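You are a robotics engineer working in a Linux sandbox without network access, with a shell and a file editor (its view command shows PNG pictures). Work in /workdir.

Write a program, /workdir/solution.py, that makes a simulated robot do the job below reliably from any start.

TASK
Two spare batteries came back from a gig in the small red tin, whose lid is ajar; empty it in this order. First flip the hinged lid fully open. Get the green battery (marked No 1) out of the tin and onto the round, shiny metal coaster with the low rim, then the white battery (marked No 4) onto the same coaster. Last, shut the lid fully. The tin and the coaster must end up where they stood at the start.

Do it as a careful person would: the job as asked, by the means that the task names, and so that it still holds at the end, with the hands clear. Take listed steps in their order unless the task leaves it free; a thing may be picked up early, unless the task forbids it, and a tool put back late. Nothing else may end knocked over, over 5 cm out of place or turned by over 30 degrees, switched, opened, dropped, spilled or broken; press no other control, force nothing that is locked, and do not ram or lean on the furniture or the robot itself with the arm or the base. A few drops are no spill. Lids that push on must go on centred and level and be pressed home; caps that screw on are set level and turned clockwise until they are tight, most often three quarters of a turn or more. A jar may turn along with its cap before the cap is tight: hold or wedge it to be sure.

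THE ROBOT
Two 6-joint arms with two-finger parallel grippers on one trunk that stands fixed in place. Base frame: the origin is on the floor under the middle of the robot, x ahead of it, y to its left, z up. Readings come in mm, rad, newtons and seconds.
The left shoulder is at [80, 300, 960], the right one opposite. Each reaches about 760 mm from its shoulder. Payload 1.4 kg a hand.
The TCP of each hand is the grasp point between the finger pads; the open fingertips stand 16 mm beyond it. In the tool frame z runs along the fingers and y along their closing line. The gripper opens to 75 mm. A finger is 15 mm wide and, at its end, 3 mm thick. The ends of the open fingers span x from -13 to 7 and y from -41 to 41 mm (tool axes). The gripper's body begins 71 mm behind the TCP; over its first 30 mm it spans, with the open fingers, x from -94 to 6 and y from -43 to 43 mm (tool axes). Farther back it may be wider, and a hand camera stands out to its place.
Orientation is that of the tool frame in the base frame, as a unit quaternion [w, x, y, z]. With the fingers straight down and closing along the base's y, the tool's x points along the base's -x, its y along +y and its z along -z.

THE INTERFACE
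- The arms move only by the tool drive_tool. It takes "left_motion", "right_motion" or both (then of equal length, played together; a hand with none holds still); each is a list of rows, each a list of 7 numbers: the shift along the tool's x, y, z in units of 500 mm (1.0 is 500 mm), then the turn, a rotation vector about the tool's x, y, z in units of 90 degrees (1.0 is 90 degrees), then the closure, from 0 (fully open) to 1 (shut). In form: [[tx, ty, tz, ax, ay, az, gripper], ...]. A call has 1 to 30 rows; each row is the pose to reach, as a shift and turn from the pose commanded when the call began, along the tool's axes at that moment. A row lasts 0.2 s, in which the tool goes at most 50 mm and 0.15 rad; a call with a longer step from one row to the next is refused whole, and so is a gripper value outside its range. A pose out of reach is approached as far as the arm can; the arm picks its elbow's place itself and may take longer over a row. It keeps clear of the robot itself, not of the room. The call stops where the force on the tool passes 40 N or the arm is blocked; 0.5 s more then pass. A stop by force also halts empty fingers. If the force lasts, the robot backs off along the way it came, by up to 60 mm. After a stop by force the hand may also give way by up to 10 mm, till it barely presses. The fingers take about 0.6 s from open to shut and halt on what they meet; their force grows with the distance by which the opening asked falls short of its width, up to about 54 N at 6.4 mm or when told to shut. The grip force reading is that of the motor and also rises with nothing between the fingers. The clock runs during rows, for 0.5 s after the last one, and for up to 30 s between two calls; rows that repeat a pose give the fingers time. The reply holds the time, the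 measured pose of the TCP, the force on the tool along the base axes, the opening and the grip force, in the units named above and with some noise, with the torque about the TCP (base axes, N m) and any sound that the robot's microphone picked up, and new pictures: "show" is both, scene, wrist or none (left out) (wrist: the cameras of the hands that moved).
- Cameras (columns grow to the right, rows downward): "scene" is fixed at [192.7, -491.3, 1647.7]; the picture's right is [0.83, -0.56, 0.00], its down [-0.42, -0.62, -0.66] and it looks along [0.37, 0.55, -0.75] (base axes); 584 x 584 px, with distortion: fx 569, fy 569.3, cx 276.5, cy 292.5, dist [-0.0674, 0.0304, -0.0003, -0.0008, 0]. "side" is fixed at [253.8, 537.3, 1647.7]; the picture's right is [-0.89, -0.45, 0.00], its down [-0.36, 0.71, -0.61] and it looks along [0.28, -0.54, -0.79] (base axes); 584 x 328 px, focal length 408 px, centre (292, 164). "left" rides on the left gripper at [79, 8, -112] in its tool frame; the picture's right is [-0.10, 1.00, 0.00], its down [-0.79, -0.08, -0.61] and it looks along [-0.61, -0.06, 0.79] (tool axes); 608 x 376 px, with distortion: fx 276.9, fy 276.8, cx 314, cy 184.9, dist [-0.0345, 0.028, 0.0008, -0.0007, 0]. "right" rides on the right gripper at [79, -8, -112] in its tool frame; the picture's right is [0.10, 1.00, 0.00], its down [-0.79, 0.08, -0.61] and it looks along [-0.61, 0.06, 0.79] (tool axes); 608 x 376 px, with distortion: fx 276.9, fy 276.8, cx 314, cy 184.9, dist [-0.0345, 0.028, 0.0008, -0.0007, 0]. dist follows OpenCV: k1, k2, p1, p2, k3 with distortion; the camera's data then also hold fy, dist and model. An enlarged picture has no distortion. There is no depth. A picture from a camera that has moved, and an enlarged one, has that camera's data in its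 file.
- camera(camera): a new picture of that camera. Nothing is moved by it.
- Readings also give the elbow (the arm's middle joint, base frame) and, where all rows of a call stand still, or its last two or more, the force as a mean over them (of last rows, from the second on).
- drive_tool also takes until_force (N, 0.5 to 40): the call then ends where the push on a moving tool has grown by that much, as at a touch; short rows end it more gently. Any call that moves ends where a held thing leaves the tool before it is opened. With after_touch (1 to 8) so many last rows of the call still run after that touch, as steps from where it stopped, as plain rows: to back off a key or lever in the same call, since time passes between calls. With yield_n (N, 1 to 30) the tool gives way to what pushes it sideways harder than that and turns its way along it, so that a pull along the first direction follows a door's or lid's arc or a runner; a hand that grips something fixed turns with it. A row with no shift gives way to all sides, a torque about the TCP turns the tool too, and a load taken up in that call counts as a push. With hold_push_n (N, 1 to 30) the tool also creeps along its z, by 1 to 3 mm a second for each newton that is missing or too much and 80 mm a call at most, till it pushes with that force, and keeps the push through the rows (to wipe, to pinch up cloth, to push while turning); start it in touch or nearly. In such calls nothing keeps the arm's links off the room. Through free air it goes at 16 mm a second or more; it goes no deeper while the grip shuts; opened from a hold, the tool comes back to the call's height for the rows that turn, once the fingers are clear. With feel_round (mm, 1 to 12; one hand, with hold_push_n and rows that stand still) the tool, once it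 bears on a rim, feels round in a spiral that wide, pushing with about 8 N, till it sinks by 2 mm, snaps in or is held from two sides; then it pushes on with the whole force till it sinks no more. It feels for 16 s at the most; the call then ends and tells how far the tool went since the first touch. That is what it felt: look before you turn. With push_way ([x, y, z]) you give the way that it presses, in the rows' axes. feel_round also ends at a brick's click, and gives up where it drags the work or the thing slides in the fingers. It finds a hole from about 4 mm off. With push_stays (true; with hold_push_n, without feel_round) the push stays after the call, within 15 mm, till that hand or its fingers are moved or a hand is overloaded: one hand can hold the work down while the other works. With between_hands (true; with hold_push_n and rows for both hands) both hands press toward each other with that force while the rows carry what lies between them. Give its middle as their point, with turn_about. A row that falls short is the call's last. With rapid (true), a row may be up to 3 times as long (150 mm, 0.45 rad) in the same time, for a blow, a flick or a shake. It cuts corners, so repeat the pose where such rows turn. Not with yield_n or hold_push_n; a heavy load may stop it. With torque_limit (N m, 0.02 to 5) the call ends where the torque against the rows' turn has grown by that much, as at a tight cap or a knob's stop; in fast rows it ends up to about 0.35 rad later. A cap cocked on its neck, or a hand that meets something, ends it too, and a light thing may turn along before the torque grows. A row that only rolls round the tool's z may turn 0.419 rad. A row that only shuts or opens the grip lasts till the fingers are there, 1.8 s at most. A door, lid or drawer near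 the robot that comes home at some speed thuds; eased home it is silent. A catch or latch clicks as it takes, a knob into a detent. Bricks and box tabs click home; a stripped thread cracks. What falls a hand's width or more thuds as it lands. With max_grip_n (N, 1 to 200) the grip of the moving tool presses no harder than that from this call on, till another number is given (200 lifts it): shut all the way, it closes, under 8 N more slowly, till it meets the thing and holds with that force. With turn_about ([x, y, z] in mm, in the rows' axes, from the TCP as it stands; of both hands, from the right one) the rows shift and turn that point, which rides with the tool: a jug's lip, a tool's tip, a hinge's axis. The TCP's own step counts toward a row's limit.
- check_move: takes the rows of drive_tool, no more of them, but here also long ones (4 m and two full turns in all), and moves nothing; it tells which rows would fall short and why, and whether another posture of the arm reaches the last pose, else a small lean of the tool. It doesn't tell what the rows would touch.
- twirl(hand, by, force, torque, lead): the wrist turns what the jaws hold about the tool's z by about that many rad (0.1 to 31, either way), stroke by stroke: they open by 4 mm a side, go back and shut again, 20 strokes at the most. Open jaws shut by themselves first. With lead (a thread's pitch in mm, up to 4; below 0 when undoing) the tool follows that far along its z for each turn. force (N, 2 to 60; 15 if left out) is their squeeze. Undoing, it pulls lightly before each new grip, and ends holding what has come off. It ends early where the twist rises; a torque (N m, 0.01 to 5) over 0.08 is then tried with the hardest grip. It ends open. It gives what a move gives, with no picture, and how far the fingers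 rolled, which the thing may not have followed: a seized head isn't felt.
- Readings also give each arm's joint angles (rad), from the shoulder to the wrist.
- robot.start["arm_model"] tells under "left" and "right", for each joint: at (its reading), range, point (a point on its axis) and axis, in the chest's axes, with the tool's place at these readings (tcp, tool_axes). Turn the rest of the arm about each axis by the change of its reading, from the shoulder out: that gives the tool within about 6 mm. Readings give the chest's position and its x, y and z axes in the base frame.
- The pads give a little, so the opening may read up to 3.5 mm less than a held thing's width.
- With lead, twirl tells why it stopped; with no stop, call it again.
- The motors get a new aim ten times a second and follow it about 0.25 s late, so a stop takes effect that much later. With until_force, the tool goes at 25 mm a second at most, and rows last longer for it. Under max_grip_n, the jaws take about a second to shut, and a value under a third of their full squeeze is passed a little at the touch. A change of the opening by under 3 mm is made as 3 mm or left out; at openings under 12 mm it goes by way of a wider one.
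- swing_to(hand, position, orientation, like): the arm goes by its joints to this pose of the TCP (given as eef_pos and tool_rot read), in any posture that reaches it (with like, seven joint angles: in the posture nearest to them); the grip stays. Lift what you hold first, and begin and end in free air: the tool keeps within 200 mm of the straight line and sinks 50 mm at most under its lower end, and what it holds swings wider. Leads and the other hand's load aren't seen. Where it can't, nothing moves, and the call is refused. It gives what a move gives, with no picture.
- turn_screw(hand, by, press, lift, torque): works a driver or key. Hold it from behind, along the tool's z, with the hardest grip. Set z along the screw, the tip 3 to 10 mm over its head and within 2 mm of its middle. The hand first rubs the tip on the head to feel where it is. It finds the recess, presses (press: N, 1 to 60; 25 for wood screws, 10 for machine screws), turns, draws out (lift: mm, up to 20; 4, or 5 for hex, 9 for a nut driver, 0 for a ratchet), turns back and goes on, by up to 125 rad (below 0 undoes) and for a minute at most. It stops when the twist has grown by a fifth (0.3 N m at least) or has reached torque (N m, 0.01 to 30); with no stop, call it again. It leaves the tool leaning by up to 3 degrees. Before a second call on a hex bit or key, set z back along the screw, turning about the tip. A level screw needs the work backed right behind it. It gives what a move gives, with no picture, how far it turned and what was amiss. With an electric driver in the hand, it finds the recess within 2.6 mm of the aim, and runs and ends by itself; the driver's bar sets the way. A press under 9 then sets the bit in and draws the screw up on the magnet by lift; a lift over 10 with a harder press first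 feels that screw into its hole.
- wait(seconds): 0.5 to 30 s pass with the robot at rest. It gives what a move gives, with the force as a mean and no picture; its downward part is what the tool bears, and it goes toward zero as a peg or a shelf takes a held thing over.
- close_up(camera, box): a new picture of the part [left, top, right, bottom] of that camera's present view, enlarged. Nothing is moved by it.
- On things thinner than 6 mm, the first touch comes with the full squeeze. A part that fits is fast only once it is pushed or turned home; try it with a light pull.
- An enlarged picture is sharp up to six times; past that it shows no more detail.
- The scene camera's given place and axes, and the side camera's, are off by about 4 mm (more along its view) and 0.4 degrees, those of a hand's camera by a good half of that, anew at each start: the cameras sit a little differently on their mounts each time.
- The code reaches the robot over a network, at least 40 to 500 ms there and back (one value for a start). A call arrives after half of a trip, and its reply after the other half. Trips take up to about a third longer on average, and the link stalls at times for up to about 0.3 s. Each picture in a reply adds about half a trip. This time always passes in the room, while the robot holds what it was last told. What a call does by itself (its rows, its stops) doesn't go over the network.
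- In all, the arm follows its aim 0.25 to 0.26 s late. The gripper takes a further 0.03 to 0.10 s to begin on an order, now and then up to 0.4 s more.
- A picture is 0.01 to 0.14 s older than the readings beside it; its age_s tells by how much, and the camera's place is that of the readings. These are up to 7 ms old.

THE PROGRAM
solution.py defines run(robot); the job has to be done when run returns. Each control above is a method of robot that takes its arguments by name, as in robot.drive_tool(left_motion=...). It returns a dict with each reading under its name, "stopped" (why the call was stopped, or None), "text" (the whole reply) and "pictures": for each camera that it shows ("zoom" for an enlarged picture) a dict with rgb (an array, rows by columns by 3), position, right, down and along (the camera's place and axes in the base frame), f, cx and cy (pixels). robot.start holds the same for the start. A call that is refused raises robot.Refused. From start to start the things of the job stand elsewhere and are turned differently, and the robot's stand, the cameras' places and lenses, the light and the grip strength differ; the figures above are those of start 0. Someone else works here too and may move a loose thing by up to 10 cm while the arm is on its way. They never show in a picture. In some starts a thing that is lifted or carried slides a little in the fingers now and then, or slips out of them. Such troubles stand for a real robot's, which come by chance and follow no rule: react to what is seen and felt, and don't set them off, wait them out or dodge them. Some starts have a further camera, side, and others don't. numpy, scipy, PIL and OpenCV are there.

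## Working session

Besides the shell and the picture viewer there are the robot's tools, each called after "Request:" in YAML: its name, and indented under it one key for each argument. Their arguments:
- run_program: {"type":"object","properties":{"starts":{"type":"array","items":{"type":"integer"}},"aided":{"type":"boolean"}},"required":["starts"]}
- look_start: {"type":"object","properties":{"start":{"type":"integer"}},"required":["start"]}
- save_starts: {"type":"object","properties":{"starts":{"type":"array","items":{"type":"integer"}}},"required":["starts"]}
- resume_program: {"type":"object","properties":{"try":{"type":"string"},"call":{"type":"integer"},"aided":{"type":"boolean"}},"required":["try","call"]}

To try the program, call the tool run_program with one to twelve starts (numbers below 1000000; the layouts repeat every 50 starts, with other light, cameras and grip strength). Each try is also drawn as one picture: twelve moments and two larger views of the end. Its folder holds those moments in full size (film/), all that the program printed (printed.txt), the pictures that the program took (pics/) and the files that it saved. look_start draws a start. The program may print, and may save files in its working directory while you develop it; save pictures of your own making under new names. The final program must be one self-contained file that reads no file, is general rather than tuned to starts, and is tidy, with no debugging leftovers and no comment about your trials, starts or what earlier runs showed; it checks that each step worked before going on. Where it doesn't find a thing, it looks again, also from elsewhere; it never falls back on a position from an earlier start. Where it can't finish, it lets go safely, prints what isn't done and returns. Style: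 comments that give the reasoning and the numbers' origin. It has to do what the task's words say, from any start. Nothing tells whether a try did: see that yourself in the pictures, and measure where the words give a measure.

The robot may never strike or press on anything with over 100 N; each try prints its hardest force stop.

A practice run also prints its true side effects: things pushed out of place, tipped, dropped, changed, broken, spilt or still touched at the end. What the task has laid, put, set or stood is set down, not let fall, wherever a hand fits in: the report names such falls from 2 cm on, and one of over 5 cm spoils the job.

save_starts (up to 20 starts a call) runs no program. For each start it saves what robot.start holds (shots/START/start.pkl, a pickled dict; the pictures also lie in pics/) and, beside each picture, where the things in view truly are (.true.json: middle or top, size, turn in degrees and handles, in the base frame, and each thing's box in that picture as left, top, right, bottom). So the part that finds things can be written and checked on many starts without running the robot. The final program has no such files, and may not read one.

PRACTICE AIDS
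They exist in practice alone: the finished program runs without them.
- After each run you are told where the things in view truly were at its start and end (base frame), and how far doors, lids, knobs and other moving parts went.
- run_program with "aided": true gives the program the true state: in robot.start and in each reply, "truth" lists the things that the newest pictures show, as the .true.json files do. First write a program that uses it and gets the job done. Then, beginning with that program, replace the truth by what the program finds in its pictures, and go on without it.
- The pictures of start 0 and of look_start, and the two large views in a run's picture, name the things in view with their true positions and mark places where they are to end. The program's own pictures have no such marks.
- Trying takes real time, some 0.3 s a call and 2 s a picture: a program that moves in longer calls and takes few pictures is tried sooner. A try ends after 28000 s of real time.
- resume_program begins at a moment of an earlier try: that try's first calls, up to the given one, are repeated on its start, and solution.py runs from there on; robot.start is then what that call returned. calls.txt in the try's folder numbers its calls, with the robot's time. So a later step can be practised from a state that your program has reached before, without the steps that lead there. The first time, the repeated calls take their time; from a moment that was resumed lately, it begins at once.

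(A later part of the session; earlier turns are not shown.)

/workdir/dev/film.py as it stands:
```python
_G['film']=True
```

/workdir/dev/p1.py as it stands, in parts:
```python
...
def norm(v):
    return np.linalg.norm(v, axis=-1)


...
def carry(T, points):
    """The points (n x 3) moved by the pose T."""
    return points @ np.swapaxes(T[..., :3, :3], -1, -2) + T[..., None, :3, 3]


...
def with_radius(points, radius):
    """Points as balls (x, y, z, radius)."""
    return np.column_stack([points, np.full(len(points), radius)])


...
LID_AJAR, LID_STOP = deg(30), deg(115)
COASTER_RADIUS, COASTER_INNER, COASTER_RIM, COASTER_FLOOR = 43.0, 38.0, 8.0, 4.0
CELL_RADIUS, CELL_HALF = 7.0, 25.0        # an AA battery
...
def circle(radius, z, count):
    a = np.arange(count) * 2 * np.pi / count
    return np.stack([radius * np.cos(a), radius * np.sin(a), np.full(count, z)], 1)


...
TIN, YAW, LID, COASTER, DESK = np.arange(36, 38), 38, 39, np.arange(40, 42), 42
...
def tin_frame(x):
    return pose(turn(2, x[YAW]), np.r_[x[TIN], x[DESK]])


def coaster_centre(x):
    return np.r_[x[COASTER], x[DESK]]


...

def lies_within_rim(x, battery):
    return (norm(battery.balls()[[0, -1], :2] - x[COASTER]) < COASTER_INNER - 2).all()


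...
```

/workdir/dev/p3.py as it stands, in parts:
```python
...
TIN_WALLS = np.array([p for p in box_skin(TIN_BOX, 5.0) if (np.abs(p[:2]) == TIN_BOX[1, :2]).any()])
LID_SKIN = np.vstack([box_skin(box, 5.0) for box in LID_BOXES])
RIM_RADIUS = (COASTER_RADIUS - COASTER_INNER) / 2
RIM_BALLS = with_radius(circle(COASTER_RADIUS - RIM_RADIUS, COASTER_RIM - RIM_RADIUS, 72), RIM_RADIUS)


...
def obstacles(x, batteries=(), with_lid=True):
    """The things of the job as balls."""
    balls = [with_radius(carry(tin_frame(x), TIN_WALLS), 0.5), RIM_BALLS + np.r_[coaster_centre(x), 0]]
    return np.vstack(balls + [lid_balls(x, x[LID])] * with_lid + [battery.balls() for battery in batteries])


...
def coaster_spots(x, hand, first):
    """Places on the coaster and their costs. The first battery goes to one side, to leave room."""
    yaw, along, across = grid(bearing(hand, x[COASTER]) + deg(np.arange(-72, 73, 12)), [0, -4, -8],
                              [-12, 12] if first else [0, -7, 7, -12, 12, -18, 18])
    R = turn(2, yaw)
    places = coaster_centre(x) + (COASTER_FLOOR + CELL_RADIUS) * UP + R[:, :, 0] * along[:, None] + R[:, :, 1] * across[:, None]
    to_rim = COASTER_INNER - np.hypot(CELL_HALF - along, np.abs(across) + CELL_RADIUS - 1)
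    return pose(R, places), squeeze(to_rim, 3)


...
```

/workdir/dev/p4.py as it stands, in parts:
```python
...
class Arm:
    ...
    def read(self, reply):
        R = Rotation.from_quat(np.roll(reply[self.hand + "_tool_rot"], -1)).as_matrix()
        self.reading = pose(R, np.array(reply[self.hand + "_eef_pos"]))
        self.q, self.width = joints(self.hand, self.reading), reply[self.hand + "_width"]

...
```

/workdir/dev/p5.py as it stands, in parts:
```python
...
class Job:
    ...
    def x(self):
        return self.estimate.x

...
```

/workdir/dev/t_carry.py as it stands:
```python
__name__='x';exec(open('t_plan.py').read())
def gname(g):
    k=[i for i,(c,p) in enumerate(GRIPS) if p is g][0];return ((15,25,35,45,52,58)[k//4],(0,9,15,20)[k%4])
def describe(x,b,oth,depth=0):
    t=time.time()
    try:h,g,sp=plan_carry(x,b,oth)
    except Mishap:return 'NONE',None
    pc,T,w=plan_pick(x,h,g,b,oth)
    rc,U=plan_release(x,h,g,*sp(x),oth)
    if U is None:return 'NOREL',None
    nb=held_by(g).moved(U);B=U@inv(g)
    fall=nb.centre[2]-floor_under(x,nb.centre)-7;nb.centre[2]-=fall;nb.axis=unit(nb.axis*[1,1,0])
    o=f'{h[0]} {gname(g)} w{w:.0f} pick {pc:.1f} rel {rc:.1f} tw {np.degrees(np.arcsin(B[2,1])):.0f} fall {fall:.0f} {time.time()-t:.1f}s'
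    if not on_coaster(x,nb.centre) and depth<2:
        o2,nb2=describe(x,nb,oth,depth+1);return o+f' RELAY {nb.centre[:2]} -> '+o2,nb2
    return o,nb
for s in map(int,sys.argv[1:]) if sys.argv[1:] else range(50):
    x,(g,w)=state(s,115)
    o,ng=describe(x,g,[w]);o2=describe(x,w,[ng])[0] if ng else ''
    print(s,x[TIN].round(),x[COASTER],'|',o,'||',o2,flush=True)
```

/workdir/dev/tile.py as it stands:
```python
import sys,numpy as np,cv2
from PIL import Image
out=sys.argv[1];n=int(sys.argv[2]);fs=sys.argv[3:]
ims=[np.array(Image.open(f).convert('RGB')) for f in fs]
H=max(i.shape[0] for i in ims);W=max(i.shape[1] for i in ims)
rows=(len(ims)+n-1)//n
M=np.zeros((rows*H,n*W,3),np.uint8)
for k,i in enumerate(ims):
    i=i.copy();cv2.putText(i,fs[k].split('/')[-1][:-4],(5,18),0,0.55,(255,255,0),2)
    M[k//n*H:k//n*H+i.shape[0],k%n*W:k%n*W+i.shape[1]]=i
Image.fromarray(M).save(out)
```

Request:
run_program:
  starts: [17]
  aided: true

```text
start 17: the program ran to its end; ended at 305 s after 109 calls; force stops 0; side effects: none; picture: runs/011_start17/film.png
truly, at the start (base frame, mm): pick tin lid middle [521.0, 101.0, 971.0], turned to 29.6 degrees (shut 0.0, open 115.0); rechargeable battery middle [508.0, 110.0, 942.0], turned -90.0 degrees; metal coaster middle [522.0, -20.0, 937.0], turned 70.0 degrees; rechargeable battery middle [533.0, 90.0, 942.0], turned -90.0 degrees; desk up key middle [382.0, -546.0, 887.0], slid to -0.0 (shut 0.0, open 2.0); desk down key middle [382.0, -572.0, 887.0], slid to -0.0 (shut 0.0, open 2.0); clear key middle [520.0, 369.0, 946.0], slid to -0.0 (shut 0.0, open 2.0); keypad full stop key middle [520.0, 388.0, 946.0], slid to -0.0 (shut 0.0, open 2.0); keypad zero key middle [520.0, 416.0, 946.0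], slid to -0.0 (shut 0.0, open 2.0); right arrow key middle [520.0, 449.0, 946.0], slid to -0.0 (shut 0.0, open 2.0); down arrow key middle [520.0, 468.0, 946.0], slid to -0.0 (shut 0.0, open 2.0); keypad enter key middle [540.0, 369.0, 947.0], slid to -0.0 (shut 0.0, open 2.0); keypad three key middle [540.0, 388.0, 947.0], slid to -0.0 (shut 0.0, open 2.0); keypad two key middle [540.0, 406.0, 947.0], slid to -0.0 (shut 0.0, open 2.0); left arrow key middle [520.0, 486.0, 946.0], slid to -0.0 (shut 0.0, open 2.0); keypad one key middle [540.0, 425.0, 947.0], slid to -0.0 (shut 0.0, open 2.0)
truly, at the end (base frame, mm): pick tin lid middle [517.0, 97.0, 954.0], turned to 0.5 degrees (shut 0.0, open 115.0); rechargeable battery middle [529.0, -10.0, 948.0], turned -113.0 degrees; metal coaster middle [522.0, -20.0, 937.0], turned 70.0 degrees; rechargeable battery middle [516.0, -37.0, 948.0], turned -113.0 degrees; clear key middle [520.0, 369.0, 946.0], slid to -0.0 (shut 0.0, open 2.0); keypad full stop key middle [520.0, 388.0, 946.0], slid to -0.0 (shut 0.0, open 2.0); keypad zero key middle [520.0, 416.0, 946.0], slid to -0.0 (shut 0.0, open 2.0); right arrow key middle [520.0, 449.0, 946.0], slid to -0.0 (shut 0.0, open 2.0); down arrow key middle [520.0, 468.0, 946.0], slid to -0.0 (shut 0.0, open 2.0); keypad enter key middle [540.0, 369.0, 947.0], slid to -0.0 (shut 0.0, open 2.0); keypad three key middle [540.0, 388.0, 947.0], slid to -0.0 (shut 0.0, open 2.0); keypad two key middle [540.0, 406.0, 947.0], slid to -0.0 (shut 0.0, open 2.0); desk up key middle [382.0, -546.0, 887.0], slid to -0.0 (shut 0.0, open 2.0); keypad one key middle [540.0, 425.0, 947.0], slid to -0.0 (shut 0.0, open 2.0); left arrow key middle [520.0, 486.0, 946.0], slid to -0.0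 (shut 0.0, open 2.0); up arrow key middle [540.0, 468.0, 947.0], slid to -0.0 (shut 0.0, open 2.0)
truly, parts that move: pick tin lid turns from 0 (shut) to 115 (open) degrees: 29.6 at the start, 0.5 to 115 on the way, 0.5 at the end; desk up key slides from 0 (shut) to 2 (open) mm: -0 at the start, -0 to -0 on the way, -0 at the end; desk down key slides from 0 (shut) to 2 (open) mm: -0 at the start, -0 to -0 on the way, -0 at the end; clear key slides from 0 (shut) to 2 (open) mm: -0 at the start, -0 to -0 on the way, -0 at the end; keypad full stop key slides from 0 (shut) to 2 (open) mm: -0 at the start, -0 to -0 on the way, -0 at the end; keypad zero key slides from 0 (shut) to 2 (open) mm: -0 at the start, -0 to -0 on the way, -0 at the end; right arrow key slides from 0 (shut) to 2 (open) mm: -0 at the start, -0 to -0 on the way, -0 at the end; down arrow key slides from 0 (shut) to 2 (open) mm: -0 at the start, -0 to -0 on the way, -0 at the end
 -> 12.9 t 219.8
    left to [526.   88.8 987. ] miss [ 1.1 -1.   4.4] w 12.9 t 224.7 F [3.5, -2.6, -0.5]
LAY white cost 6.2 at [515.4 -36.4 943.8] yaw -23 twist 0 slope 0
    left to [509.2 -37.7 990.3] miss [0.2 0.7 1.9] w 12.9 t 229.9 F [-6.6, 4.3, -2.7]
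  [39] fit coaster left q 0.97 s 1.1 tin [520.4 101.7] yaw -39.7 lid 114.4 co [522.3 -19.8] desk 932.7 0.1s
    left to [508.  -39.4 990.5] miss [1.3 0.3 5.3] w 12.9 t 232.8 F [1.0, -0.5, -1.7]
    left to [508.  -39.4 990.5] miss [-0.1 -1.   1.6] w 12.9 t 234.8 F [-1.6, 1.9, -2.7]
    left to [508.7 -39.9 959.6] miss [ 0.9 -0.  -5. ] w 12.9 t 238.3 F [2.2, -1.9, 3.1]
    open 21.0 -> 21.0 t 239.9
    left to [508.  -39.4 990.5] miss [-1.2 -0.6 -2.7] w 21.0 t 244.8 F [5.4, -4.7, 2.8]
    left to [ 469.3  -13.5 1038.3] miss [0.4 0.5 2.5] w 75.0 t 251.5 F [2.2, -3.2, 0.5]
  [42] fit coaster left q 1.00 s 0.6 tin [520.4 101.7] yaw -39.7 lid 114.4 co [522.3 -19.8] desk 932.8 0.1s
  [43] green 0.83 coaster [530.3 -11.3 943.8] yaw -24 true [529. -10. 948.] 0.2s
  [44] white 0.90 coaster [516.8 -38.5 943.8] yaw -25 true [516. -37. 948.] 0.4s
Done: lay the white battery on the coaster
    left to [ 490.9   94.2 1025.2] miss [-0.4 -0.2  2.6] w 75.0 t 257.0 F [4.2, -2.5, 2.3]
  [45] fit tin left q 0.92 s 0.9 tin [520.6 101.5] yaw -39.6 lid 114.4 co [522.3 -19.8] desk 932.8 0.1s
    open 0.0 -> 0.0 t 264.5
    left to [ 538.2  198.6 1021.3] miss [-1.2 -0.5 -3.5] w 0.0 t 272.9 F [-3.8, -1.9, 0.0]
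  [46] fit tin left q 0.96 s 0.9 tin [520.3 101.5] yaw -39.8 lid 114.5 co [522.2 -19.8] desk 932.9 0.1s
    left to [ 538.1  198.1 1020.5] miss [-0.4  0.5  0.7] w 0.0 t 275.7 F [-0.6, 0.5, 0.4]
    left to [553.8 156.9 996.5] miss [ 1.  -0.2  1.1] w 0.0 t 279.8 F [-0.9, 0.3, 1.4]
    left to [507.1 100.9 964.5] miss [ 0.2 -0.2 -4.2] w 0.0 t 288.0 F [-0.2, 0.1, 2.2]
TEXT t: 292.7 | left_eef_pos: [491.7, 141.4, 994.8] | left_tool_rot: [0.167, -0.042, 0.865, -0.471] | left_force: [1.1, -1.1, -1.1] | left_torque: [0.04, -0.03, 0.07] | left_width: 0.0 | left_finger_force: 0.2 | left_joint angles: [0.037, 0.426, 0.0, 1.59, 0.506, 0.661, 0.443] | l
    left to [491.7 142.2 995.5] miss [-0.   0.8  0.7] w 0.0 t 292.7 F [1.1, -1.1, -1.1]
    left to [ 505.1  122.  1022.1] miss [0.2 0.5 1.4] w 74.7 t 299.1 F [-5.8, 2.3, -2.4]
  [47] fit tin left q 1.00 s 0.7 tin [519.1 100.3] yaw -39.5 lid 0.4 co [522.1 -19.8] desk 932.9 0.1s
Done: shut the lid
    left to [ 322.7  378.9 1060. ] miss [ 2.7 -0.3 -1.3] w 74.7 t 304.2 F [2.7, 0.5, 2.4]
```

```bash
cd /workdir/runs/011_start17; cut -c1-190 printed.txt | head -95; ls
```

```text
  [1] fit tin scene q 0.99 s 4.0 tin [521.5 100.1] yaw -39.9 lid 29.7 co [0. 0.] desk 934.8 0.1s
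  [2] fit tin scene q 0.99 s 0.9 tin [522.  100.4] yaw -39.8 lid 29.9 co [0. 0.] desk 935.0 0.1s
  [3] fit tin side q 1.00 s 1.1 tin [522.   99.2] yaw -39.9 lid 29.8 co [0. 0.] desk 933.5 0.1s
  [4] fit coaster scene q 1.00 s 0.3 tin [521.6  98.9] yaw -39.9 lid 29.9 co [523.5 -21.6] desk 933.2 0.2s
  [5] fit coaster scene q 1.00 s 0.2 tin [521.4  98.8] yaw -39.9 lid 29.9 co [523.3 -21.7] desk 933.1 0.2s
  [6] fit coaster side q 1.00 s 1.1 tin [519.6  98.5] yaw -39.9 lid 29.9 co [521.8 -21.9] desk 931.9 0.2s
Done: find the tin and the coaster
    right to [ 322.  -378.4 1060. ] miss [ 1.1  0.6 -1.4] w 75.0 t 13.2 F [0.8, -0.1, -2.0]
    right to [ 437.1   51.4 1075.1] miss [-0.4 -0.8  1.6] w 75.0 t 23.2 F [-2.5, -4.8, -3.0]
  [7] fit tin right q 0.99 s 1.4 tin [520.8  99.2] yaw -39.9 lid 29.9 co [523.  -21.2] desk 932.8 0.1s
    open 0.0 -> 0.0 t 30.2
    right to [459.4  54.7 995.6] miss [1.5 0.3 1.2] w 0.0 t 39.3 F [2.9, 3.5, 0.7]
  [8] fit tin right q 0.99 s 2.1 tin [522.  100.4] yaw -39.8 lid 29.6 co [524.2 -20. ] desk 932.3 0.1s
    right to [462.2  56.9 994.5] miss [1.2 0.4 3.4] w 0.0 t 42.1 F [-3.0, -2.7, 1.8]
    right to [462.2  56.9 994.5] miss [-0.3  0.7  1. ] w 0.0 t 43.9 F [-3.8, -2.4, -1.2]
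  [9] fit tin right q 0.92 s 0.6 tin [521.9 100.5] yaw -39.8 lid 29.6 co [524.2 -19.9] desk 932.4 0.1s
    right to [461.9  57.3 994.1] miss [ 0.3 -0.9 -0.8] w 0.0 t 46.5 F [-1.7, -2.8, 0.6]
    right to [500.8  76.3 968.9] miss [0.4 1.  2.4] w 0.0 t 50.7 F [-5.2, -2.6, -0.4]
    right to [500.8  76.3 968.9] miss [0.3 0.3 1.2] w 0.0 t 52.5 F [-2.9, -2.9, 0.2]
    right to [ 547.9  132.5 1005.7] miss [ 0.7  0.5 -0.3] w 0.0 t 59.6 F [-3.1, -4.9, -0.3]
    right to [ 505.9  109.8 1033.2] miss [-0.5  0.2  1.9] w 0.0 t 64.4 F [4.6, 3.7, 1.7]
    right to [ 476.6   52.8 1033.6] miss [-1.6  1.1 -2.1] w 75.0 t 69.3 F [-1.2, 0.1, -1.2]
  [10] fit tin right q 0.89 s 1.0 tin [521.7 101. ] yaw -39.6 lid 113.6 co [524.3 -19.9] desk 932.5 0.3s
Done: open the lid
    right to [ 476.6   53.6 1033.5] miss [-1.8  1.  -2. ] w 75.0 t 72.6 F [3.2, 3.5, 1.5]
  [11] fit tin right q 0.94 s 1.3 tin [521.6 101. ] yaw -39.6 lid 113.6 co [524.3 -19.9] desk 932.6 0.1s
  [12] green 0.82 tin [508.6 113.  941.6] yaw -2 true [508. 112. 942.] 0.2s
  [13] white 0.88 tin [533.5  91.2 941.6] yaw -2 true [533.  90. 942.] 0.2s
PLAN left lean 35 off -0 3.2s
    right to [ 322.  -378.4 1060. ] miss [-1.  -0.9 -2.6] w 75.0 t 82.6 F [2.1, 0.1, 2.0]
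    left to [ 322.7  378.9 1060. ] miss [ 0.1 -0.8 -3.5] w 75.0 t 87.6 F [1.4, -0.1, 0.0]
    left to [ 480.2    8.3 1030.2] miss [-0.2  0.7  1. ] w 75.0 t 97.7 F [-2.9, 2.5, -0.6]
  [14] fit coaster left q 1.00 s 1.1 tin [520.7 101.1] yaw -39.6 lid 113.6 co [523.4 -19.9] desk 932.9 0.1s
  [15] white 0.31 coaster [525.8 -37.2 943.9] yaw -78 true [533.  90. 942.] 0.3s
    left to [ 490.9   93.9 1025.5] miss [-0.9  0.7  1. ] w 75.0 t 101.5 F [-3.0, 1.5, -1.1]
  [16] fit tin left q 0.92 s 1.3 tin [521.1 101.5] yaw -39.6 lid 113.8 co [523.5 -19.7] desk 932.8 0.1s
  [17] green 0.75 tin [507.7 113.6 941.8] yaw 0 true [508. 112. 942.] 0.2s
  [18] white 0.89 tin [532.6  91.5 941.8] yaw -2 true [533.  90. 942.] 0.2s
PICK green cost 4.5 w 20.0 at [502.  113.6 951.7]
    open 20.0 -> 20.4 t 104.5
    left to [502.5 111.1 987.4] miss [ 0.1 -0.6  1. ] w 20.4 t 111.7 F [3.2, -1.5, 2.0]
  [19] fit tin left q 1.00 s 1.8 tin [520.4 101.1] yaw -39.6 lid 114.1 co [522.9 -19.8] desk 933.0 0.1s
    left to [502.4 111.  956.3] miss [ 0.9 -0.1  0.2] w 20.4 t 115.9 F [-2.5, 1.6, 1.5]
    open 0.0 -> 13.2 t 117.5
    left to [501.7 111.3 987.3] miss [ 0.9 -1.6  3.7] w 13.2 t 122.6 F [0.2, 0.3, -2.1]
LAY green cost 1.8 at [527.5  -8.7 944. ] yaw -23 twist 0 slope 0
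    left to [522.3  -9.  990.1] miss [ 0.6 -0.8  0.6] w 13.2 t 126.4 F [-6.1, 5.1, -3.3]
  [22] fit coaster left q 1.00 s 1.6 tin [520.6 101.8] yaw -39.6 lid 114.2 co [522.7 -19.6] desk 932.9 0.1s
    left to [520.2 -11.2 989.7] miss [ 0.7 -0.9  3.3] w 13.2 t 129.1 F [3.0, -0.9, 1.6]
    left to [520.2 -11.2 989.7] miss [ 1.6 -0.3  2.6] w 13.2 t 131.0 F [-6.9, 6.0, -4.9]
    left to [520.2 -11.2 989.7] miss [ 0.9 -0.7  1.2] w 13.2 t 132.7 F [-1.8, 1.3, -2.2]
  [23] fit coaster left q 1.00 s 0.7 tin [520.6 101.8] yaw -39.6 lid 114.2 co [522.6 -19.6] desk 932.8 0.1s
    left to [520.3 -10.8 990.2] miss [ 1.  -0.7  2.8] w 13.2 t 135.4 F [5.6, -3.7, 2.3]
    left to [520.3 -10.8 990.2] miss [ 1.9 -0.5  2.5] w 13.2 t 137.2 F [11.0, -7.6, 3.3]
    left to [520.3 -10.8 990.2] miss [ 1.7 -1.9  0.4] w 13.2 t 139.0 F [-4.9, 3.7, -2.3]
    left to [521.  -11.2 959.2] miss [-1.5  0.6 -4.7] w 13.2 t 142.0 F [-6.6, 4.2, -1.2]
    open 21.0 -> 21.0 t 144.7
    left to [520.3 -10.8 990.2] miss [0.2 0.  3.9] w 21.0 t 149.7 F [3.8, -2.9, 0.4]
    left to [ 469.5  -13.  1037.5] miss [-1.3  0.8 -0.7] w 75.0 t 155.7 F [2.8, -2.5, 0.4]
  [26] fit coaster left q 1.00 s 1.1 tin [520.5 101.8] yaw -39.6 lid 114.2 co [522.5 -19.6] desk 932.9 0.1s
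  [27] green 0.85 coaster [530.4 -11.1 943.9] yaw -23 true [529. -10. 948.] 0.2s
  [28] white 0.38 coaster [547.  -43.1 943.9] yaw 69 true [529. -10. 948.] 0.4s
Done: lay the green battery on the coaster
    left to [ 490.7   94.6 1025.9] miss [ 0.1 -0.2  1.1] w 75.0 t 160.0 F [3.9, -2.0, 0.9]
  [29] fit tin left q 0.96 s 1.2 tin [520.9 101.3] yaw -39.9 lid 114.3 co [522.5 -19.7] desk 932.8 0.1s
  [30] white 0.89 tin [532.2  91.2 941.8] yaw -2 true [532.  90. 942.] 0.3s
PLAN left lean 35 off -0 33.5s
    left to [ 477.1    4.2 1038.2] miss [2.8 0.2 3.4] w 75.0 t 193.5 F [2.3, -1.4, 0.8]
  [31] fit coaster left q 1.00 s 0.7 tin [520.5 101.3] yaw -39.9 lid 114.3 co [522.5 -19.8] desk 932.7 0.1s
  [32] green 0.86 coaster [529.5 -11.8 943.7] yaw -22 true [529. -10. 948.] 0.2s
  [33] white 0.40 mat [561.3 -41.4 939.7] yaw 118 true [529. -10. 948.] 0.3s
    left to [ 491.3   94.2 1025.1] miss [0.5 1.6 2.4] w 75.0 t 197.7 F [-4.0, 3.8, -2.0]
  [34] fit tin left q 0.89 s 1.1 tin [520.5 101.3] yaw -39.9 lid 114.3 co [522.4 -19.8] desk 932.7 0.1s
  [35] white 0.89 tin [532.   91.3 941.7] yaw -2 true [532.  90. 942.] 0.2s
PICK white cost 2.2 w 24.0 at [526.2  91.5 951.6]
    open 24.0 -> 23.7 t 201.8
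    left to [526.2  88.1 986.6] miss [ 0.5 -0.8  3.2] w 23.7 t 207.8 F [-1.4, -0.6, 0.2]
  [36] fit tin left q 0.98 s 1.1 tin [520.3 101.3] yaw -39.7 lid 114.3 co [522.3 -19.8] desk 932.8 0.1s
    left to [526.   88.8 987. ] miss [ 0.  -0.6  3.2] w 23.7 t 210.6 F [6.0, -3.4, 1.1]
    left to [526.   88.8 987. ] miss [ 1.  -0.5  2.4] w 23.7 t 212.4 F [-0.1, -0.5, -1.0]
    left to [526.   88.8 987. ] miss [-1.3  0.8 -3. ] w 23.7 t 214.2 F [-1.2, -0.5, -1.7]
    left to [526.7  88.4 956.1] miss [ 0.6  0.5 -0.2] w 23.7 t 217.8 F [-4.9, 2.9, -0.9]
    open 0.0 -> 12.9 t 219.8
    left to [526.   88.8 987. ] miss [ 1.1 -1.   4.4] w 12.9 t 224.7 F [3.5, -2.6, -0.5]
LAY white cost 6.2 at [515.4 -36.4 943.8] yaw -23 twist 0 slope 0
    left to [509.2 -37.7 990.3] miss [0.2 0.7 1.9] w 12.9 t 229.9 F [-6.6, 4.3, -2.7]
  [39] fit coaster left q 0.97 s 1.1 tin [520.4 101.7] yaw -39.7 lid 114.4 co [522.3 -19.8] desk 932.7 0.1s
    left to [508.  -39.4 990.5] miss [1.3 0.3 5.3] w 12.9 t 232.8 F [1.0, -0.5, -1.7]
    left to [508.  -39.4 990.5] miss [-0.1 -1.   1.6] w 12.9 t 234.8 F [-1.6, 1.9, -2.7]
    left to [508.7 -39.9 959.6] miss [ 0.9 -0.  -5. ] w 12.9 t 238.3 F [2.2, -1.9, 3.1]
    open 21.0 -> 21.0 t 239.9
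    left to [508.  -39.4 990.5] miss [-1.2 -0.6 -2.7] w 21.0 t 244.8 F [5.4, -4.7, 2.8]
    left to [ 469.3  -13.5 1038.3] miss [0.4 0.5 2.5] w 75.0 t 251.5 F [2.2, -3.2, 0.5]
  [42] fit coaster left q 1.00 s 0.6 tin [520.4 101.7] yaw -39.7 lid 114.4 co [522.3 -19.8] desk 932.8 0.1s
  [43] green 0.83 coaster [530.3 -11.3 943.8] yaw -24 true [529. -10. 948.] 0.2s
calls.txt
d01_tin_scene.jpg
d02_tin_scene.jpg
d03_tin_side.jpg
d04_coaster_scene.jpg
d05_coaster_scene.jpg
d06_coaster_side.jpg
d07_tin_right.jpg
d08_tin_right.jpg
d09_tin_right.jpg
d10_tin_right.jpg
d11_tin_right.jpg
d12_b_green.jpg
d13_b_white.jpg
d14_coaster_left.jpg
d15_b_white.jpg
d16_tin_left.jpg
d17_b_green.jpg
d18_b_white.jpg
d19_tin_left.jpg
d20_grip_left.jpg
d21_grip_scene.jpg
d22_coaster_left.jpg
d23_coaster_left.jpg
d24_grip_left.jpg
d25_grip_scene.jpg
d26_coaster_left.jpg
d27_b_green.jpg
d28_b_white.jpg
d29_tin_left.jpg
d30_b_white.jpg
d31_coaster_left.jpg
d32_b_green.jpg
d33_b_white.jpg
d34_tin_left.jpg
d35_b_white.jpg
d36_tin_left.jpg
d37_grip_left.jpg
d38_grip_scene.jpg
d39_coaster_left.jpg
d40_grip_left.jpg
d41_grip_scene.jpg
d42_coaster_left.jpg
d43_b_green.jpg
d44_b_white.jpg
d45_tin_left.jpg
d46_tin_left.jpg
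d47_tin_left.jpg
film
film.png
pics
printed.txt
solution.py
v01.pkl
v02.pkl
v03.pkl
v04.pkl
v05.pkl
v06.pkl
v07.pkl
v08.pkl
v09.pkl
v10.pkl
v11.pkl
v12.pkl
v13.pkl
v14.pkl
v15.pkl
v16.pkl
v17.pkl
v18.pkl
v19.pkl
v20.pkl
v21.pkl
v22.pkl
v23.pkl
v24.pkl
v25.pkl
v26.pkl
v27.pkl
v28.pkl
v29.pkl
v30.pkl
v31.pkl
v32.pkl
v33.pkl
v34.pkl
v35.pkl
v36.pkl
v37.pkl
v38.pkl
v39.pkl
v40.pkl
v41.pkl
v42.pkl
v43.pkl
v44.pkl
v45.pkl
v46.pkl
v47.pkl
```

View /workdir/runs/011_start17/film.png

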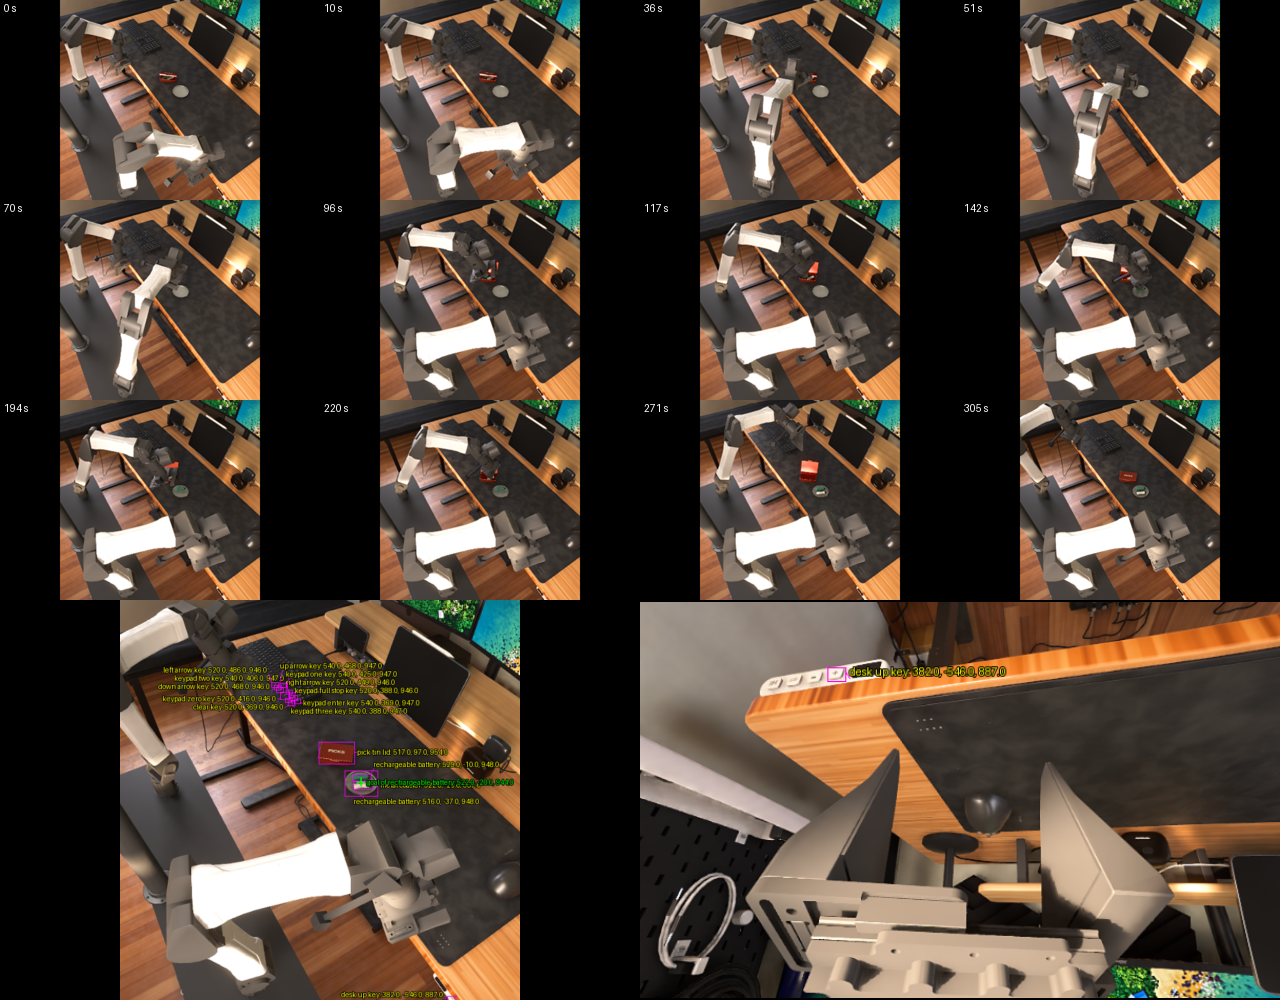

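```bash
cd /workdir/runs/011_start17; python3 ../../dev/tile.py /tmp/o.png 2 d20_grip_left.jpg d22_coaster_left.jpg d24_grip_left.jpg d40_grip_left.jpg d44_b_white.jpg d33_b_white.jpg; grep -n -i "sound\|thud\|click" calls.txt | head; sed -n 1,5p calls.txt
```

```text
1 0.3 s camera
2 1.1 s close_up
3 1.9 s close_up
4 2.7 s close_up
5 3.5 s camera
```

View /tmp/o.png

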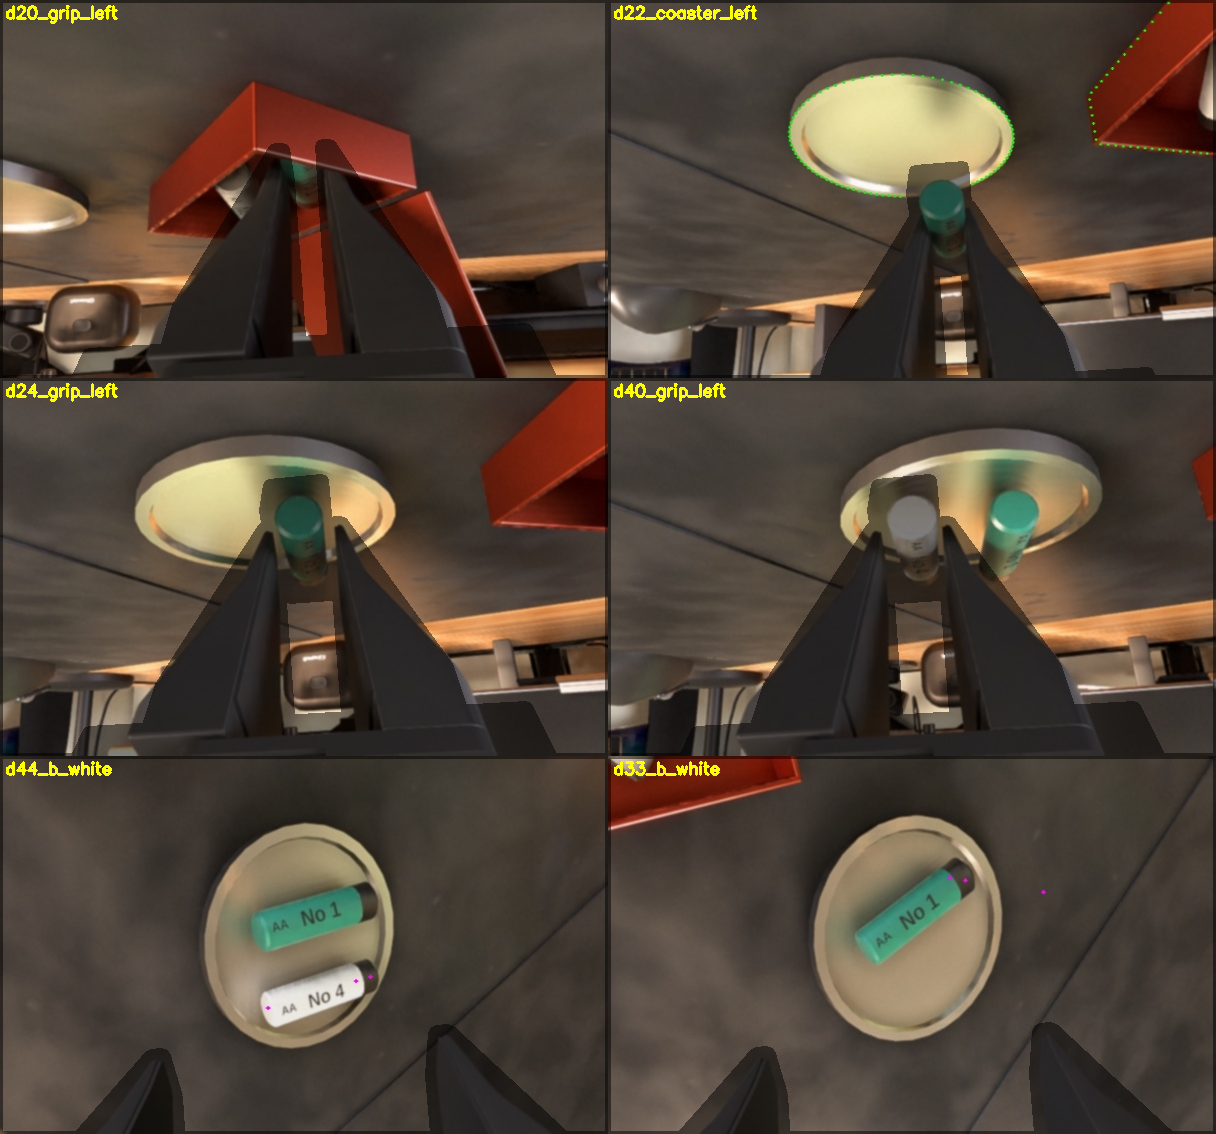

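```bash
cd /workdir/dev; python3 - <<'E'
s=open('p1.py').read()
s=s.replace("COASTER_RADIUS, COASTER_INNER, COASTER_RIM, COASTER_FLOOR = 43.0, 38.0, 8.0, 4.0","# What lies on the coaster rests level with its rim, which therefore stops nothing from rolling off.\nCOASTER_RADIUS, COASTER_TOP = 43.0, 8.0")
s=s.replace("COASTER_FLOOR","COASTER_TOP")
s=s.replace('''def lies_within_rim(x, battery):
    return (norm(battery.balls()[[0, -1], :2] - x[COASTER]) < COASTER_INNER - 2).all()
''','''def well_on_coaster(x, battery):
    """Its middle at least 14 mm inside the edge, and so at most 11 mm of an end beyond it."""
    return norm(battery.centre[:2] - x[COASTER]) < COASTER_RADIUS - 14
''')
open('p1.py','w').write(s)
for f in('p2.py','p5.py'):
    s=open(f).read().replace("COASTER_RIM","COASTER_TOP").replace("lies_within_rim","well_on_coaster");open(f,'w').write(s)
s=open('p3.py').read()
s=s.replace('''RIM_RADIUS = (COASTER_RADIUS - COASTER_INNER) / 2
RIM_BALLS = with_radius(circle(COASTER_RADIUS - RIM_RADIUS, COASTER_RIM - RIM_RADIUS, 72), RIM_RADIUS)
''','')
s=s.replace('''    """The things of the job as balls."""
    balls = [with_radius(carry(tin_frame(x), TIN_WALLS), 0.5), RIM_BALLS + np.r_[coaster_centre(x), 0]]
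''','''    """The tin and the batteries as balls. The coaster counts as a raised part of the floor."""
    balls = [with_radius(carry(tin_frame(x), TIN_WALLS), 0.5)]
''')
s=s.replace("COASTER_FLOOR","COASTER_TOP")
s=s.replace("to_rim = COASTER_INNER - np.hypot","to_rim = COASTER_RADIUS - np.hypot").replace("[0, -4, -8],","[0, -5, -10, -14],")
open('p3.py','w').write(s)
E
grep -n "RIM\|INNER" p*.py; ./mk.sh dbg.py film.py; time python3 t_carry.py 0 7 3 21 17
```

```text
built
0 [620. 100.] [734. -16.] | l (35, 0) w20 pick 6.2 rel 8.0 tw -60 fall 12 1.6s || l (45, 0) w20 pick 3.9 rel 2.5 tw 0 fall 0 19.1s RELAY [577.2  -7.8] -> r (45, 15) w32 pick 0.2 rel 7.7 tw -45 fall 9 18.3s
7 [620. 100.] [737. -31.] | l (35, 0) w20 pick 6.2 rel 8.4 tw -60 fall 8 1.4s || l (45, 0) w20 pick 3.9 rel 2.6 tw 0 fall 0 15.0s RELAY [578.7   9.8] -> r (45, 15) w32 pick 0.3 rel 7.3 tw -45 fall 9 15.6s
3 [620.   0.] [745. -70.] | r (45, 0) w20 pick 15.1 rel 4.9 tw -45 fall 7 1.7s || r (52, 0) w24 pick 15.7 rel 11.1 tw -59 fall 12 13.9s
21 [620.   0.] [ 780. -126.] | r (45, 0) w20 pick 15.1 rel 6.5 tw -59 fall 8 1.1s || r (45, 9) w24 pick 18.1 rel 12.5 tw -45 fall 12 12.1s
17 [520. 100.] [522. -20.] | l (35, 0) w20 pick 4.6 rel 0.3 tw 0 fall 0 2.9s || l (35, 0) w24 pick 1.7 rel 1.1 tw 0 fall 0 18.7s
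real	2m1.636s
user	1m46.158s
sys	0m15.459s
```

Request:
run_program:
  starts: [0]
  aided: true

```text
start 0: the program crashed; ended at 150 s after 72 calls; force stops 0; side effects: none; picture: runs/012_start0/film.png
truly, at the start (base frame, mm): pick tin lid middle [621.0, 101.0, 971.0], turned to 29.6 degrees (shut 0.0, open 115.0); rechargeable battery middle [608.0, 110.0, 942.0], turned -90.0 degrees; metal coaster middle [734.0, -16.0, 937.0], turned 169.0 degrees; rechargeable battery middle [633.0, 90.0, 942.0], turned -90.0 degrees; clear key middle [620.0, 369.0, 946.0], slid to -0.0 (shut 0.0, open 2.0); keypad full stop key middle [620.0, 388.0, 946.0], slid to -0.0 (shut 0.0, open 2.0); keypad zero key middle [620.0, 416.0, 946.0], slid to -0.0 (shut 0.0, open 2.0); keypad enter key middle [640.0, 369.0, 947.0], slid to -0.0 (shut 0.0, open 2.0); keypad three key middle [640.0, 388.0, 947.0], slid to -0.0 (shut 0.0, open 2.0); keypad two key middle [640.0, 406.0, 947.0], slid to -0.0 (shut 0.0, open 2.0); right arrow key middle [620.0, 449.0, 946.0], slid to -0.0 (shut 0.0, open 2.0); keypad one key middle [640.0, 425.0, 947.0], slid to -0.0 (shut 0.0, open 2.0); keypad equals key middle [661.0, 369.0, 948.0], slid to -0.0 (shut 0.0, open 2.0); down arrow key middle [620.0, 468.0, 946.0], slid to -0.0 (shut 0.0, open 2.0); keypad six key middle [661.0, 388.0, 948.0], slid to -0.0 (shut 0.0, open 2.0); keypad five key middle [661.0, 406.0, 948.0], slid to -0.0 (shut 0.0, open 2.0)
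truly, at the end (base frame, mm): pick tin lid middle [650.0, 136.0, 987.0], turned to 114.4 degrees (shut 0.0, open 115.0); rechargeable battery middle [813.0, -90.0, 940.0], turned 136.0 degrees; metal coaster middle [734.0, -16.0, 937.0], turned 169.0 degrees; rechargeable battery middle [633.0, 90.0, 942.0], turned -90.0 degrees; pick tin middle [620.0, 100.0, 943.0], turned -40.0 degrees; desk mat middle [682.0, 113.0, 932.0], turned -90.0 degrees; mouse pad middle [685.0, -301.0, 934.0], turned -90.0 degrees; earbud case middle [886.0, -194.0, 1058.0], turned -90.0 degrees; speaker key middle [904.0, -138.0, 973.0], slid to -0.0 (shut 0.0, open 2.0); tablet middle [889.0, 109.0, 1091.0], turned -90.0 degrees; earbud case lid middle [888.0, -188.0, 1098.0], turned to -0.0 degrees (shut 0.0, open 95.0); desk middle [873.0, 84.0, 889.0], slid to 0.1 (shut 0.0, open 170.0); small speaker middle [928.0, -140.0, 965.0], turned -94.0 degrees; stylus middle [914.0, 118.0, 1194.0], turned -90.0 degrees; mouse middle [750.0, -423.0, 958.0], turned -90.0 degrees; left mouse key middle [786.0, -418.0, 967.0], slid to -0.0 (shut 0.0, open 1.0)
truly, parts that move: pick tin lid turns from 0 (shut) to 115 (open) degrees: 29.6 at the start, 29.6 to 114.4 on the way, 114.4 at the end; clear key slides from 0 (shut) to 2 (open) mm: -0 at the start, -0 to -0 on the way, -0 at the end; keypad full stop key slides from 0 (shut) to 2 (open) mm: -0 at the start, -0 to -0 on the way, -0 at the end; keypad zero key slides from 0 (shut) to 2 (open) mm: -0 at the start, -0 to -0 on the way, -0 at the end; keypad enter key slides from 0 (shut) to 2 (open) mm: -0 at the start, -0 to -0 on the way, -0 at the end; keypad three key slides from 0 (shut) to 2 (open) mm: -0 at the start, -0 to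 -0 on the way, -0 at the end; keypad two key slides from 0 (shut) to 2 (open) mm: -0 at the start, -0 to -0 on the way, -0 at the end; right arrow key slides from 0 (shut) to 2 (open) mm: -0 at the start, -0 to -0 on the way, -0 at the end
w 31 true [813. -90. 940.] 0.4s
    left to [ 572.7  121.1 1045.2] miss [ 1.2 -2.  -3.1] w 74.6 t 119.7 F [6.1, -2.6, 3.2]
  [27] fit tin left q 0.88 s 1.0 tin [625.  100.1] yaw -40.2 lid 114.7 co [738.8 -16.7] desk 933.7 0.1s
  [28] white 0.89 tin [636.2  90.1 942.7] yaw -2 true [633.  90. 942.] 0.2s
  [29] green 0.65 mat [811.7 -96.8 940.7] yaw -134 true [813. -90. 940.] 0.2s
    left to [ 626.8  -44.2 1045.5] miss [2.6 0.1 5.1] w 74.6 t 125.9 F [-3.0, 1.6, 0.4]
  [30] green 0.69 mat [819.8 -94.8 940.7] yaw 48 true [813. -90. 940.] 0.2s
Trying again: the battery or the coaster is out of reach
    left to [ 634.5  -43.5 1045.5] miss [ 2.2 -0.1  3.4] w 74.6 t 129.7 F [-3.4, 1.0, -0.3]
  [31] green 0.74 mat [822.7 -90.9 940.7] yaw 48 true [813. -90. 940.] 0.2s
Trying again: the battery or the coaster is out of reach
    left to [ 637.2  -40.6 1045.4] miss [1.7 0.5 1. ] w 74.6 t 133.6 F [-6.9, 2.8, -3.1]
  [32] green 0.74 mat [822.5 -91.5 940.7] yaw 48 true [813. -90. 940.] 0.2s
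Trying again: the battery or the coaster is out of reach
    left to [ 637.   -41.1 1045.5] miss [ 0.3 -0.3  2.7] w 74.6 t 137.5 F [-6.3, 2.9, -1.2]
  [33] green 0.74 mat [821.5 -91.5 940.7] yaw 47 true [813. -90. 940.] 0.2s
Trying again: the battery or the coaster is out of reach
    left to [ 636.   -41.  1045.5] miss [-0.3  0.4 -0.1] w 74.6 t 141.4 F [-1.5, 0.9, -0.7]
  [34] green 0.75 mat [822.4 -92.7 940.7] yaw 48 true [813. -90. 940.] 0.2s
Trying again: the battery or the coaster is out of reach
    left to [ 637.   -42.  1045.5] miss [ 0.6 -0.7 -0. ] w 74.6 t 145.2 F [-3.3, 0.9, -0.5]
  [35] green 0.75 mat [820.5 -92.2 940.7] yaw 47 true [813. -90. 940.] 0.2s
Trying again: the battery or the coaster is out of reach
    left to [ 635.1  -41.4 1045.5] miss [ 0.4 -0.4  7.7] w 74.6 t 149.0 F [6.7, -3.1, 1.0]
  [36] green 0.74 mat [822.7 -93.  940.7] yaw 48 true [813. -90. 940.] 0.2s
Trying again: the battery or the coaster is out of reach
Traceback (most recent call last):
  File "solution.py", line 1560, in run
    _run(_Proxy(robot))
    ~~~~^^^^^^^^^^^^^^^
  File "solution.py", line 1473, in run
    job.repeat(step)
    ~~~~~~~~~~^^^^^^
  File "solution.py", line 1462, in repeat
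    raise Failed("it went wrong too often")
<run_path>.Failed: it went wrong too often
```

```bash
cd /workdir/runs/012_start0; cut -c1-170 printed.txt | sed -n '/PLAN/,/\[27\]/p'; python3 ../../dev/tile.py /tmp/o.png 2 d*grip* d30*
```

```text
PLAN left lean 35 off -0 1.5s
    left to [ 641.8   43.9 1038.4] miss [-0.7  1.6 -0.9] w 74.6 t 61.5 F [0.6, -0.5, 1.2]
  [13] fit coaster left q 1.00 s 1.4 tin [625.3 101. ] yaw -39.7 lid 114.5 co [738.6 -16.5] desk 934.1 0.1s
  [14] white 0.54 coaster [751.5 -12.  949.1] yaw -37 true [633.  90. 942.] 0.4s
    left to [ 574.   118.9 1047.2] miss [-0.4  0.9  0.6] w 74.6 t 65.4 F [2.3, -1.3, -0.9]
  [15] fit tin left q 0.99 s 1.0 tin [625.2 100.5] yaw -39.8 lid 114.7 co [738.6 -16.5] desk 934.1 0.1s
  [16] green 0.80 tin [611.6 109.7 943.1] yaw -5 true [608. 111. 942.] 0.2s
  [17] white 0.85 tin [636.7  91.2 943.1] yaw -2 true [633.  90. 942.] 0.2s
PICK green cost 14.5 w 20.0 at [605.9 110.2 952.9]
    open 20.0 -> 19.6 t 71.1
    left to [602.8 112.7 980.6] miss [-1.1  0.9 -0.9] w 19.6 t 76.8 F [0.3, -0.5, 1.4]
  [18] fit tin left q 1.00 s 0.9 tin [624.8 100.7] yaw -39.7 lid 114.7 co [738.4 -16.5] desk 934.1 0.1s
    left to [602.  113.2 979.9] miss [ 1.1 -0.9  7.9] w 19.6 t 79.2 F [14.3, -5.6, 3.3]
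    left to [602.  113.2 979.9] miss [-0.3  0.  -6.5] w 19.6 t 81.0 F [-1.0, -0.3, -0.5]
    left to [602.  113.2 979.9] miss [0.1 0.  1.3] w 19.6 t 82.9 F [6.2, -2.5, 2.2]
    left to [602.2 113.1 948.9] miss [-0.3 -0.7 -1.2] w 19.6 t 86.2 F [-1.1, -0.3, 1.4]
    open 0.0 -> 13.1 t 87.9
    left to [602.  113.2 979.9] miss [ 1.6 -0.5  4.5] w 13.1 t 92.4 F [5.7, -2.7, 0.5]
LAY green cost 8.6 at [729.6  -8.3 961.3] yaw 47 twist -60 slope 0
    left to [717.4  -4.8 989.5] miss [-0.1 -1.1  4.8] w 13.1 t 97.4 F [0.0, 0.8, 0.9]
  [21] fit coaster left q 0.78 s 1.8 tin [625.  101.3] yaw -39.7 lid 114.6 co [738.6 -16.5] desk 934.0 0.1s
    left to [716.8  -8.2 990.4] miss [ 1.3 -1.5  8.1] w 13.1 t 100.0 F [-0.7, 0.9, -0.2]
    left to [716.8  -8.2 990.4] miss [ 0.2  0.2 -0.8] w 13.1 t 102.1 F [-3.7, 1.9, -0.3]
  [22] fit coaster left q 0.76 s 0.4 tin [625.  101.3] yaw -39.7 lid 114.6 co [738.6 -16.5] desk 934.0 0.1s
    left to [717.2  -8.8 959.9] miss [0.6 0.2 1.5] w 13.1 t 106.1 F [-1.5, 1.6, 0.6]
    open 21.0 -> 21.1 t 107.4
    left to [716.6  -8.5 990.9] miss [-0.   0.1  1.2] w 21.1 t 112.1 F [2.9, -1.7, -0.4]
    left to [ 625.4   16.7 1035.3] miss [ 0.4  0.5 -1.3] w 74.6 t 115.6 F [7.0, -2.8, 1.6]
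  [25] fit coaster left q 0.99 s 1.5 tin [625.2 101.2] yaw -39.7 lid 114.7 co [738.8 -16.6] desk 933.8 0.1s
  [26] white 0.52 coaster [730.1   5.8 948.8] yaw 31 true [813. -90. 940.] 0.4s
    left to [ 572.7  121.1 1045.2] miss [ 1.2 -2.  -3.1] w 74.6 t 119.7 F [6.1, -2.6, 3.2]
  [27] fit tin left q 0.88 s 1.0 tin [625.  100.1] yaw -40.2 lid 114.7 co [738.8 -16.7] desk 933.7 0.1s
```

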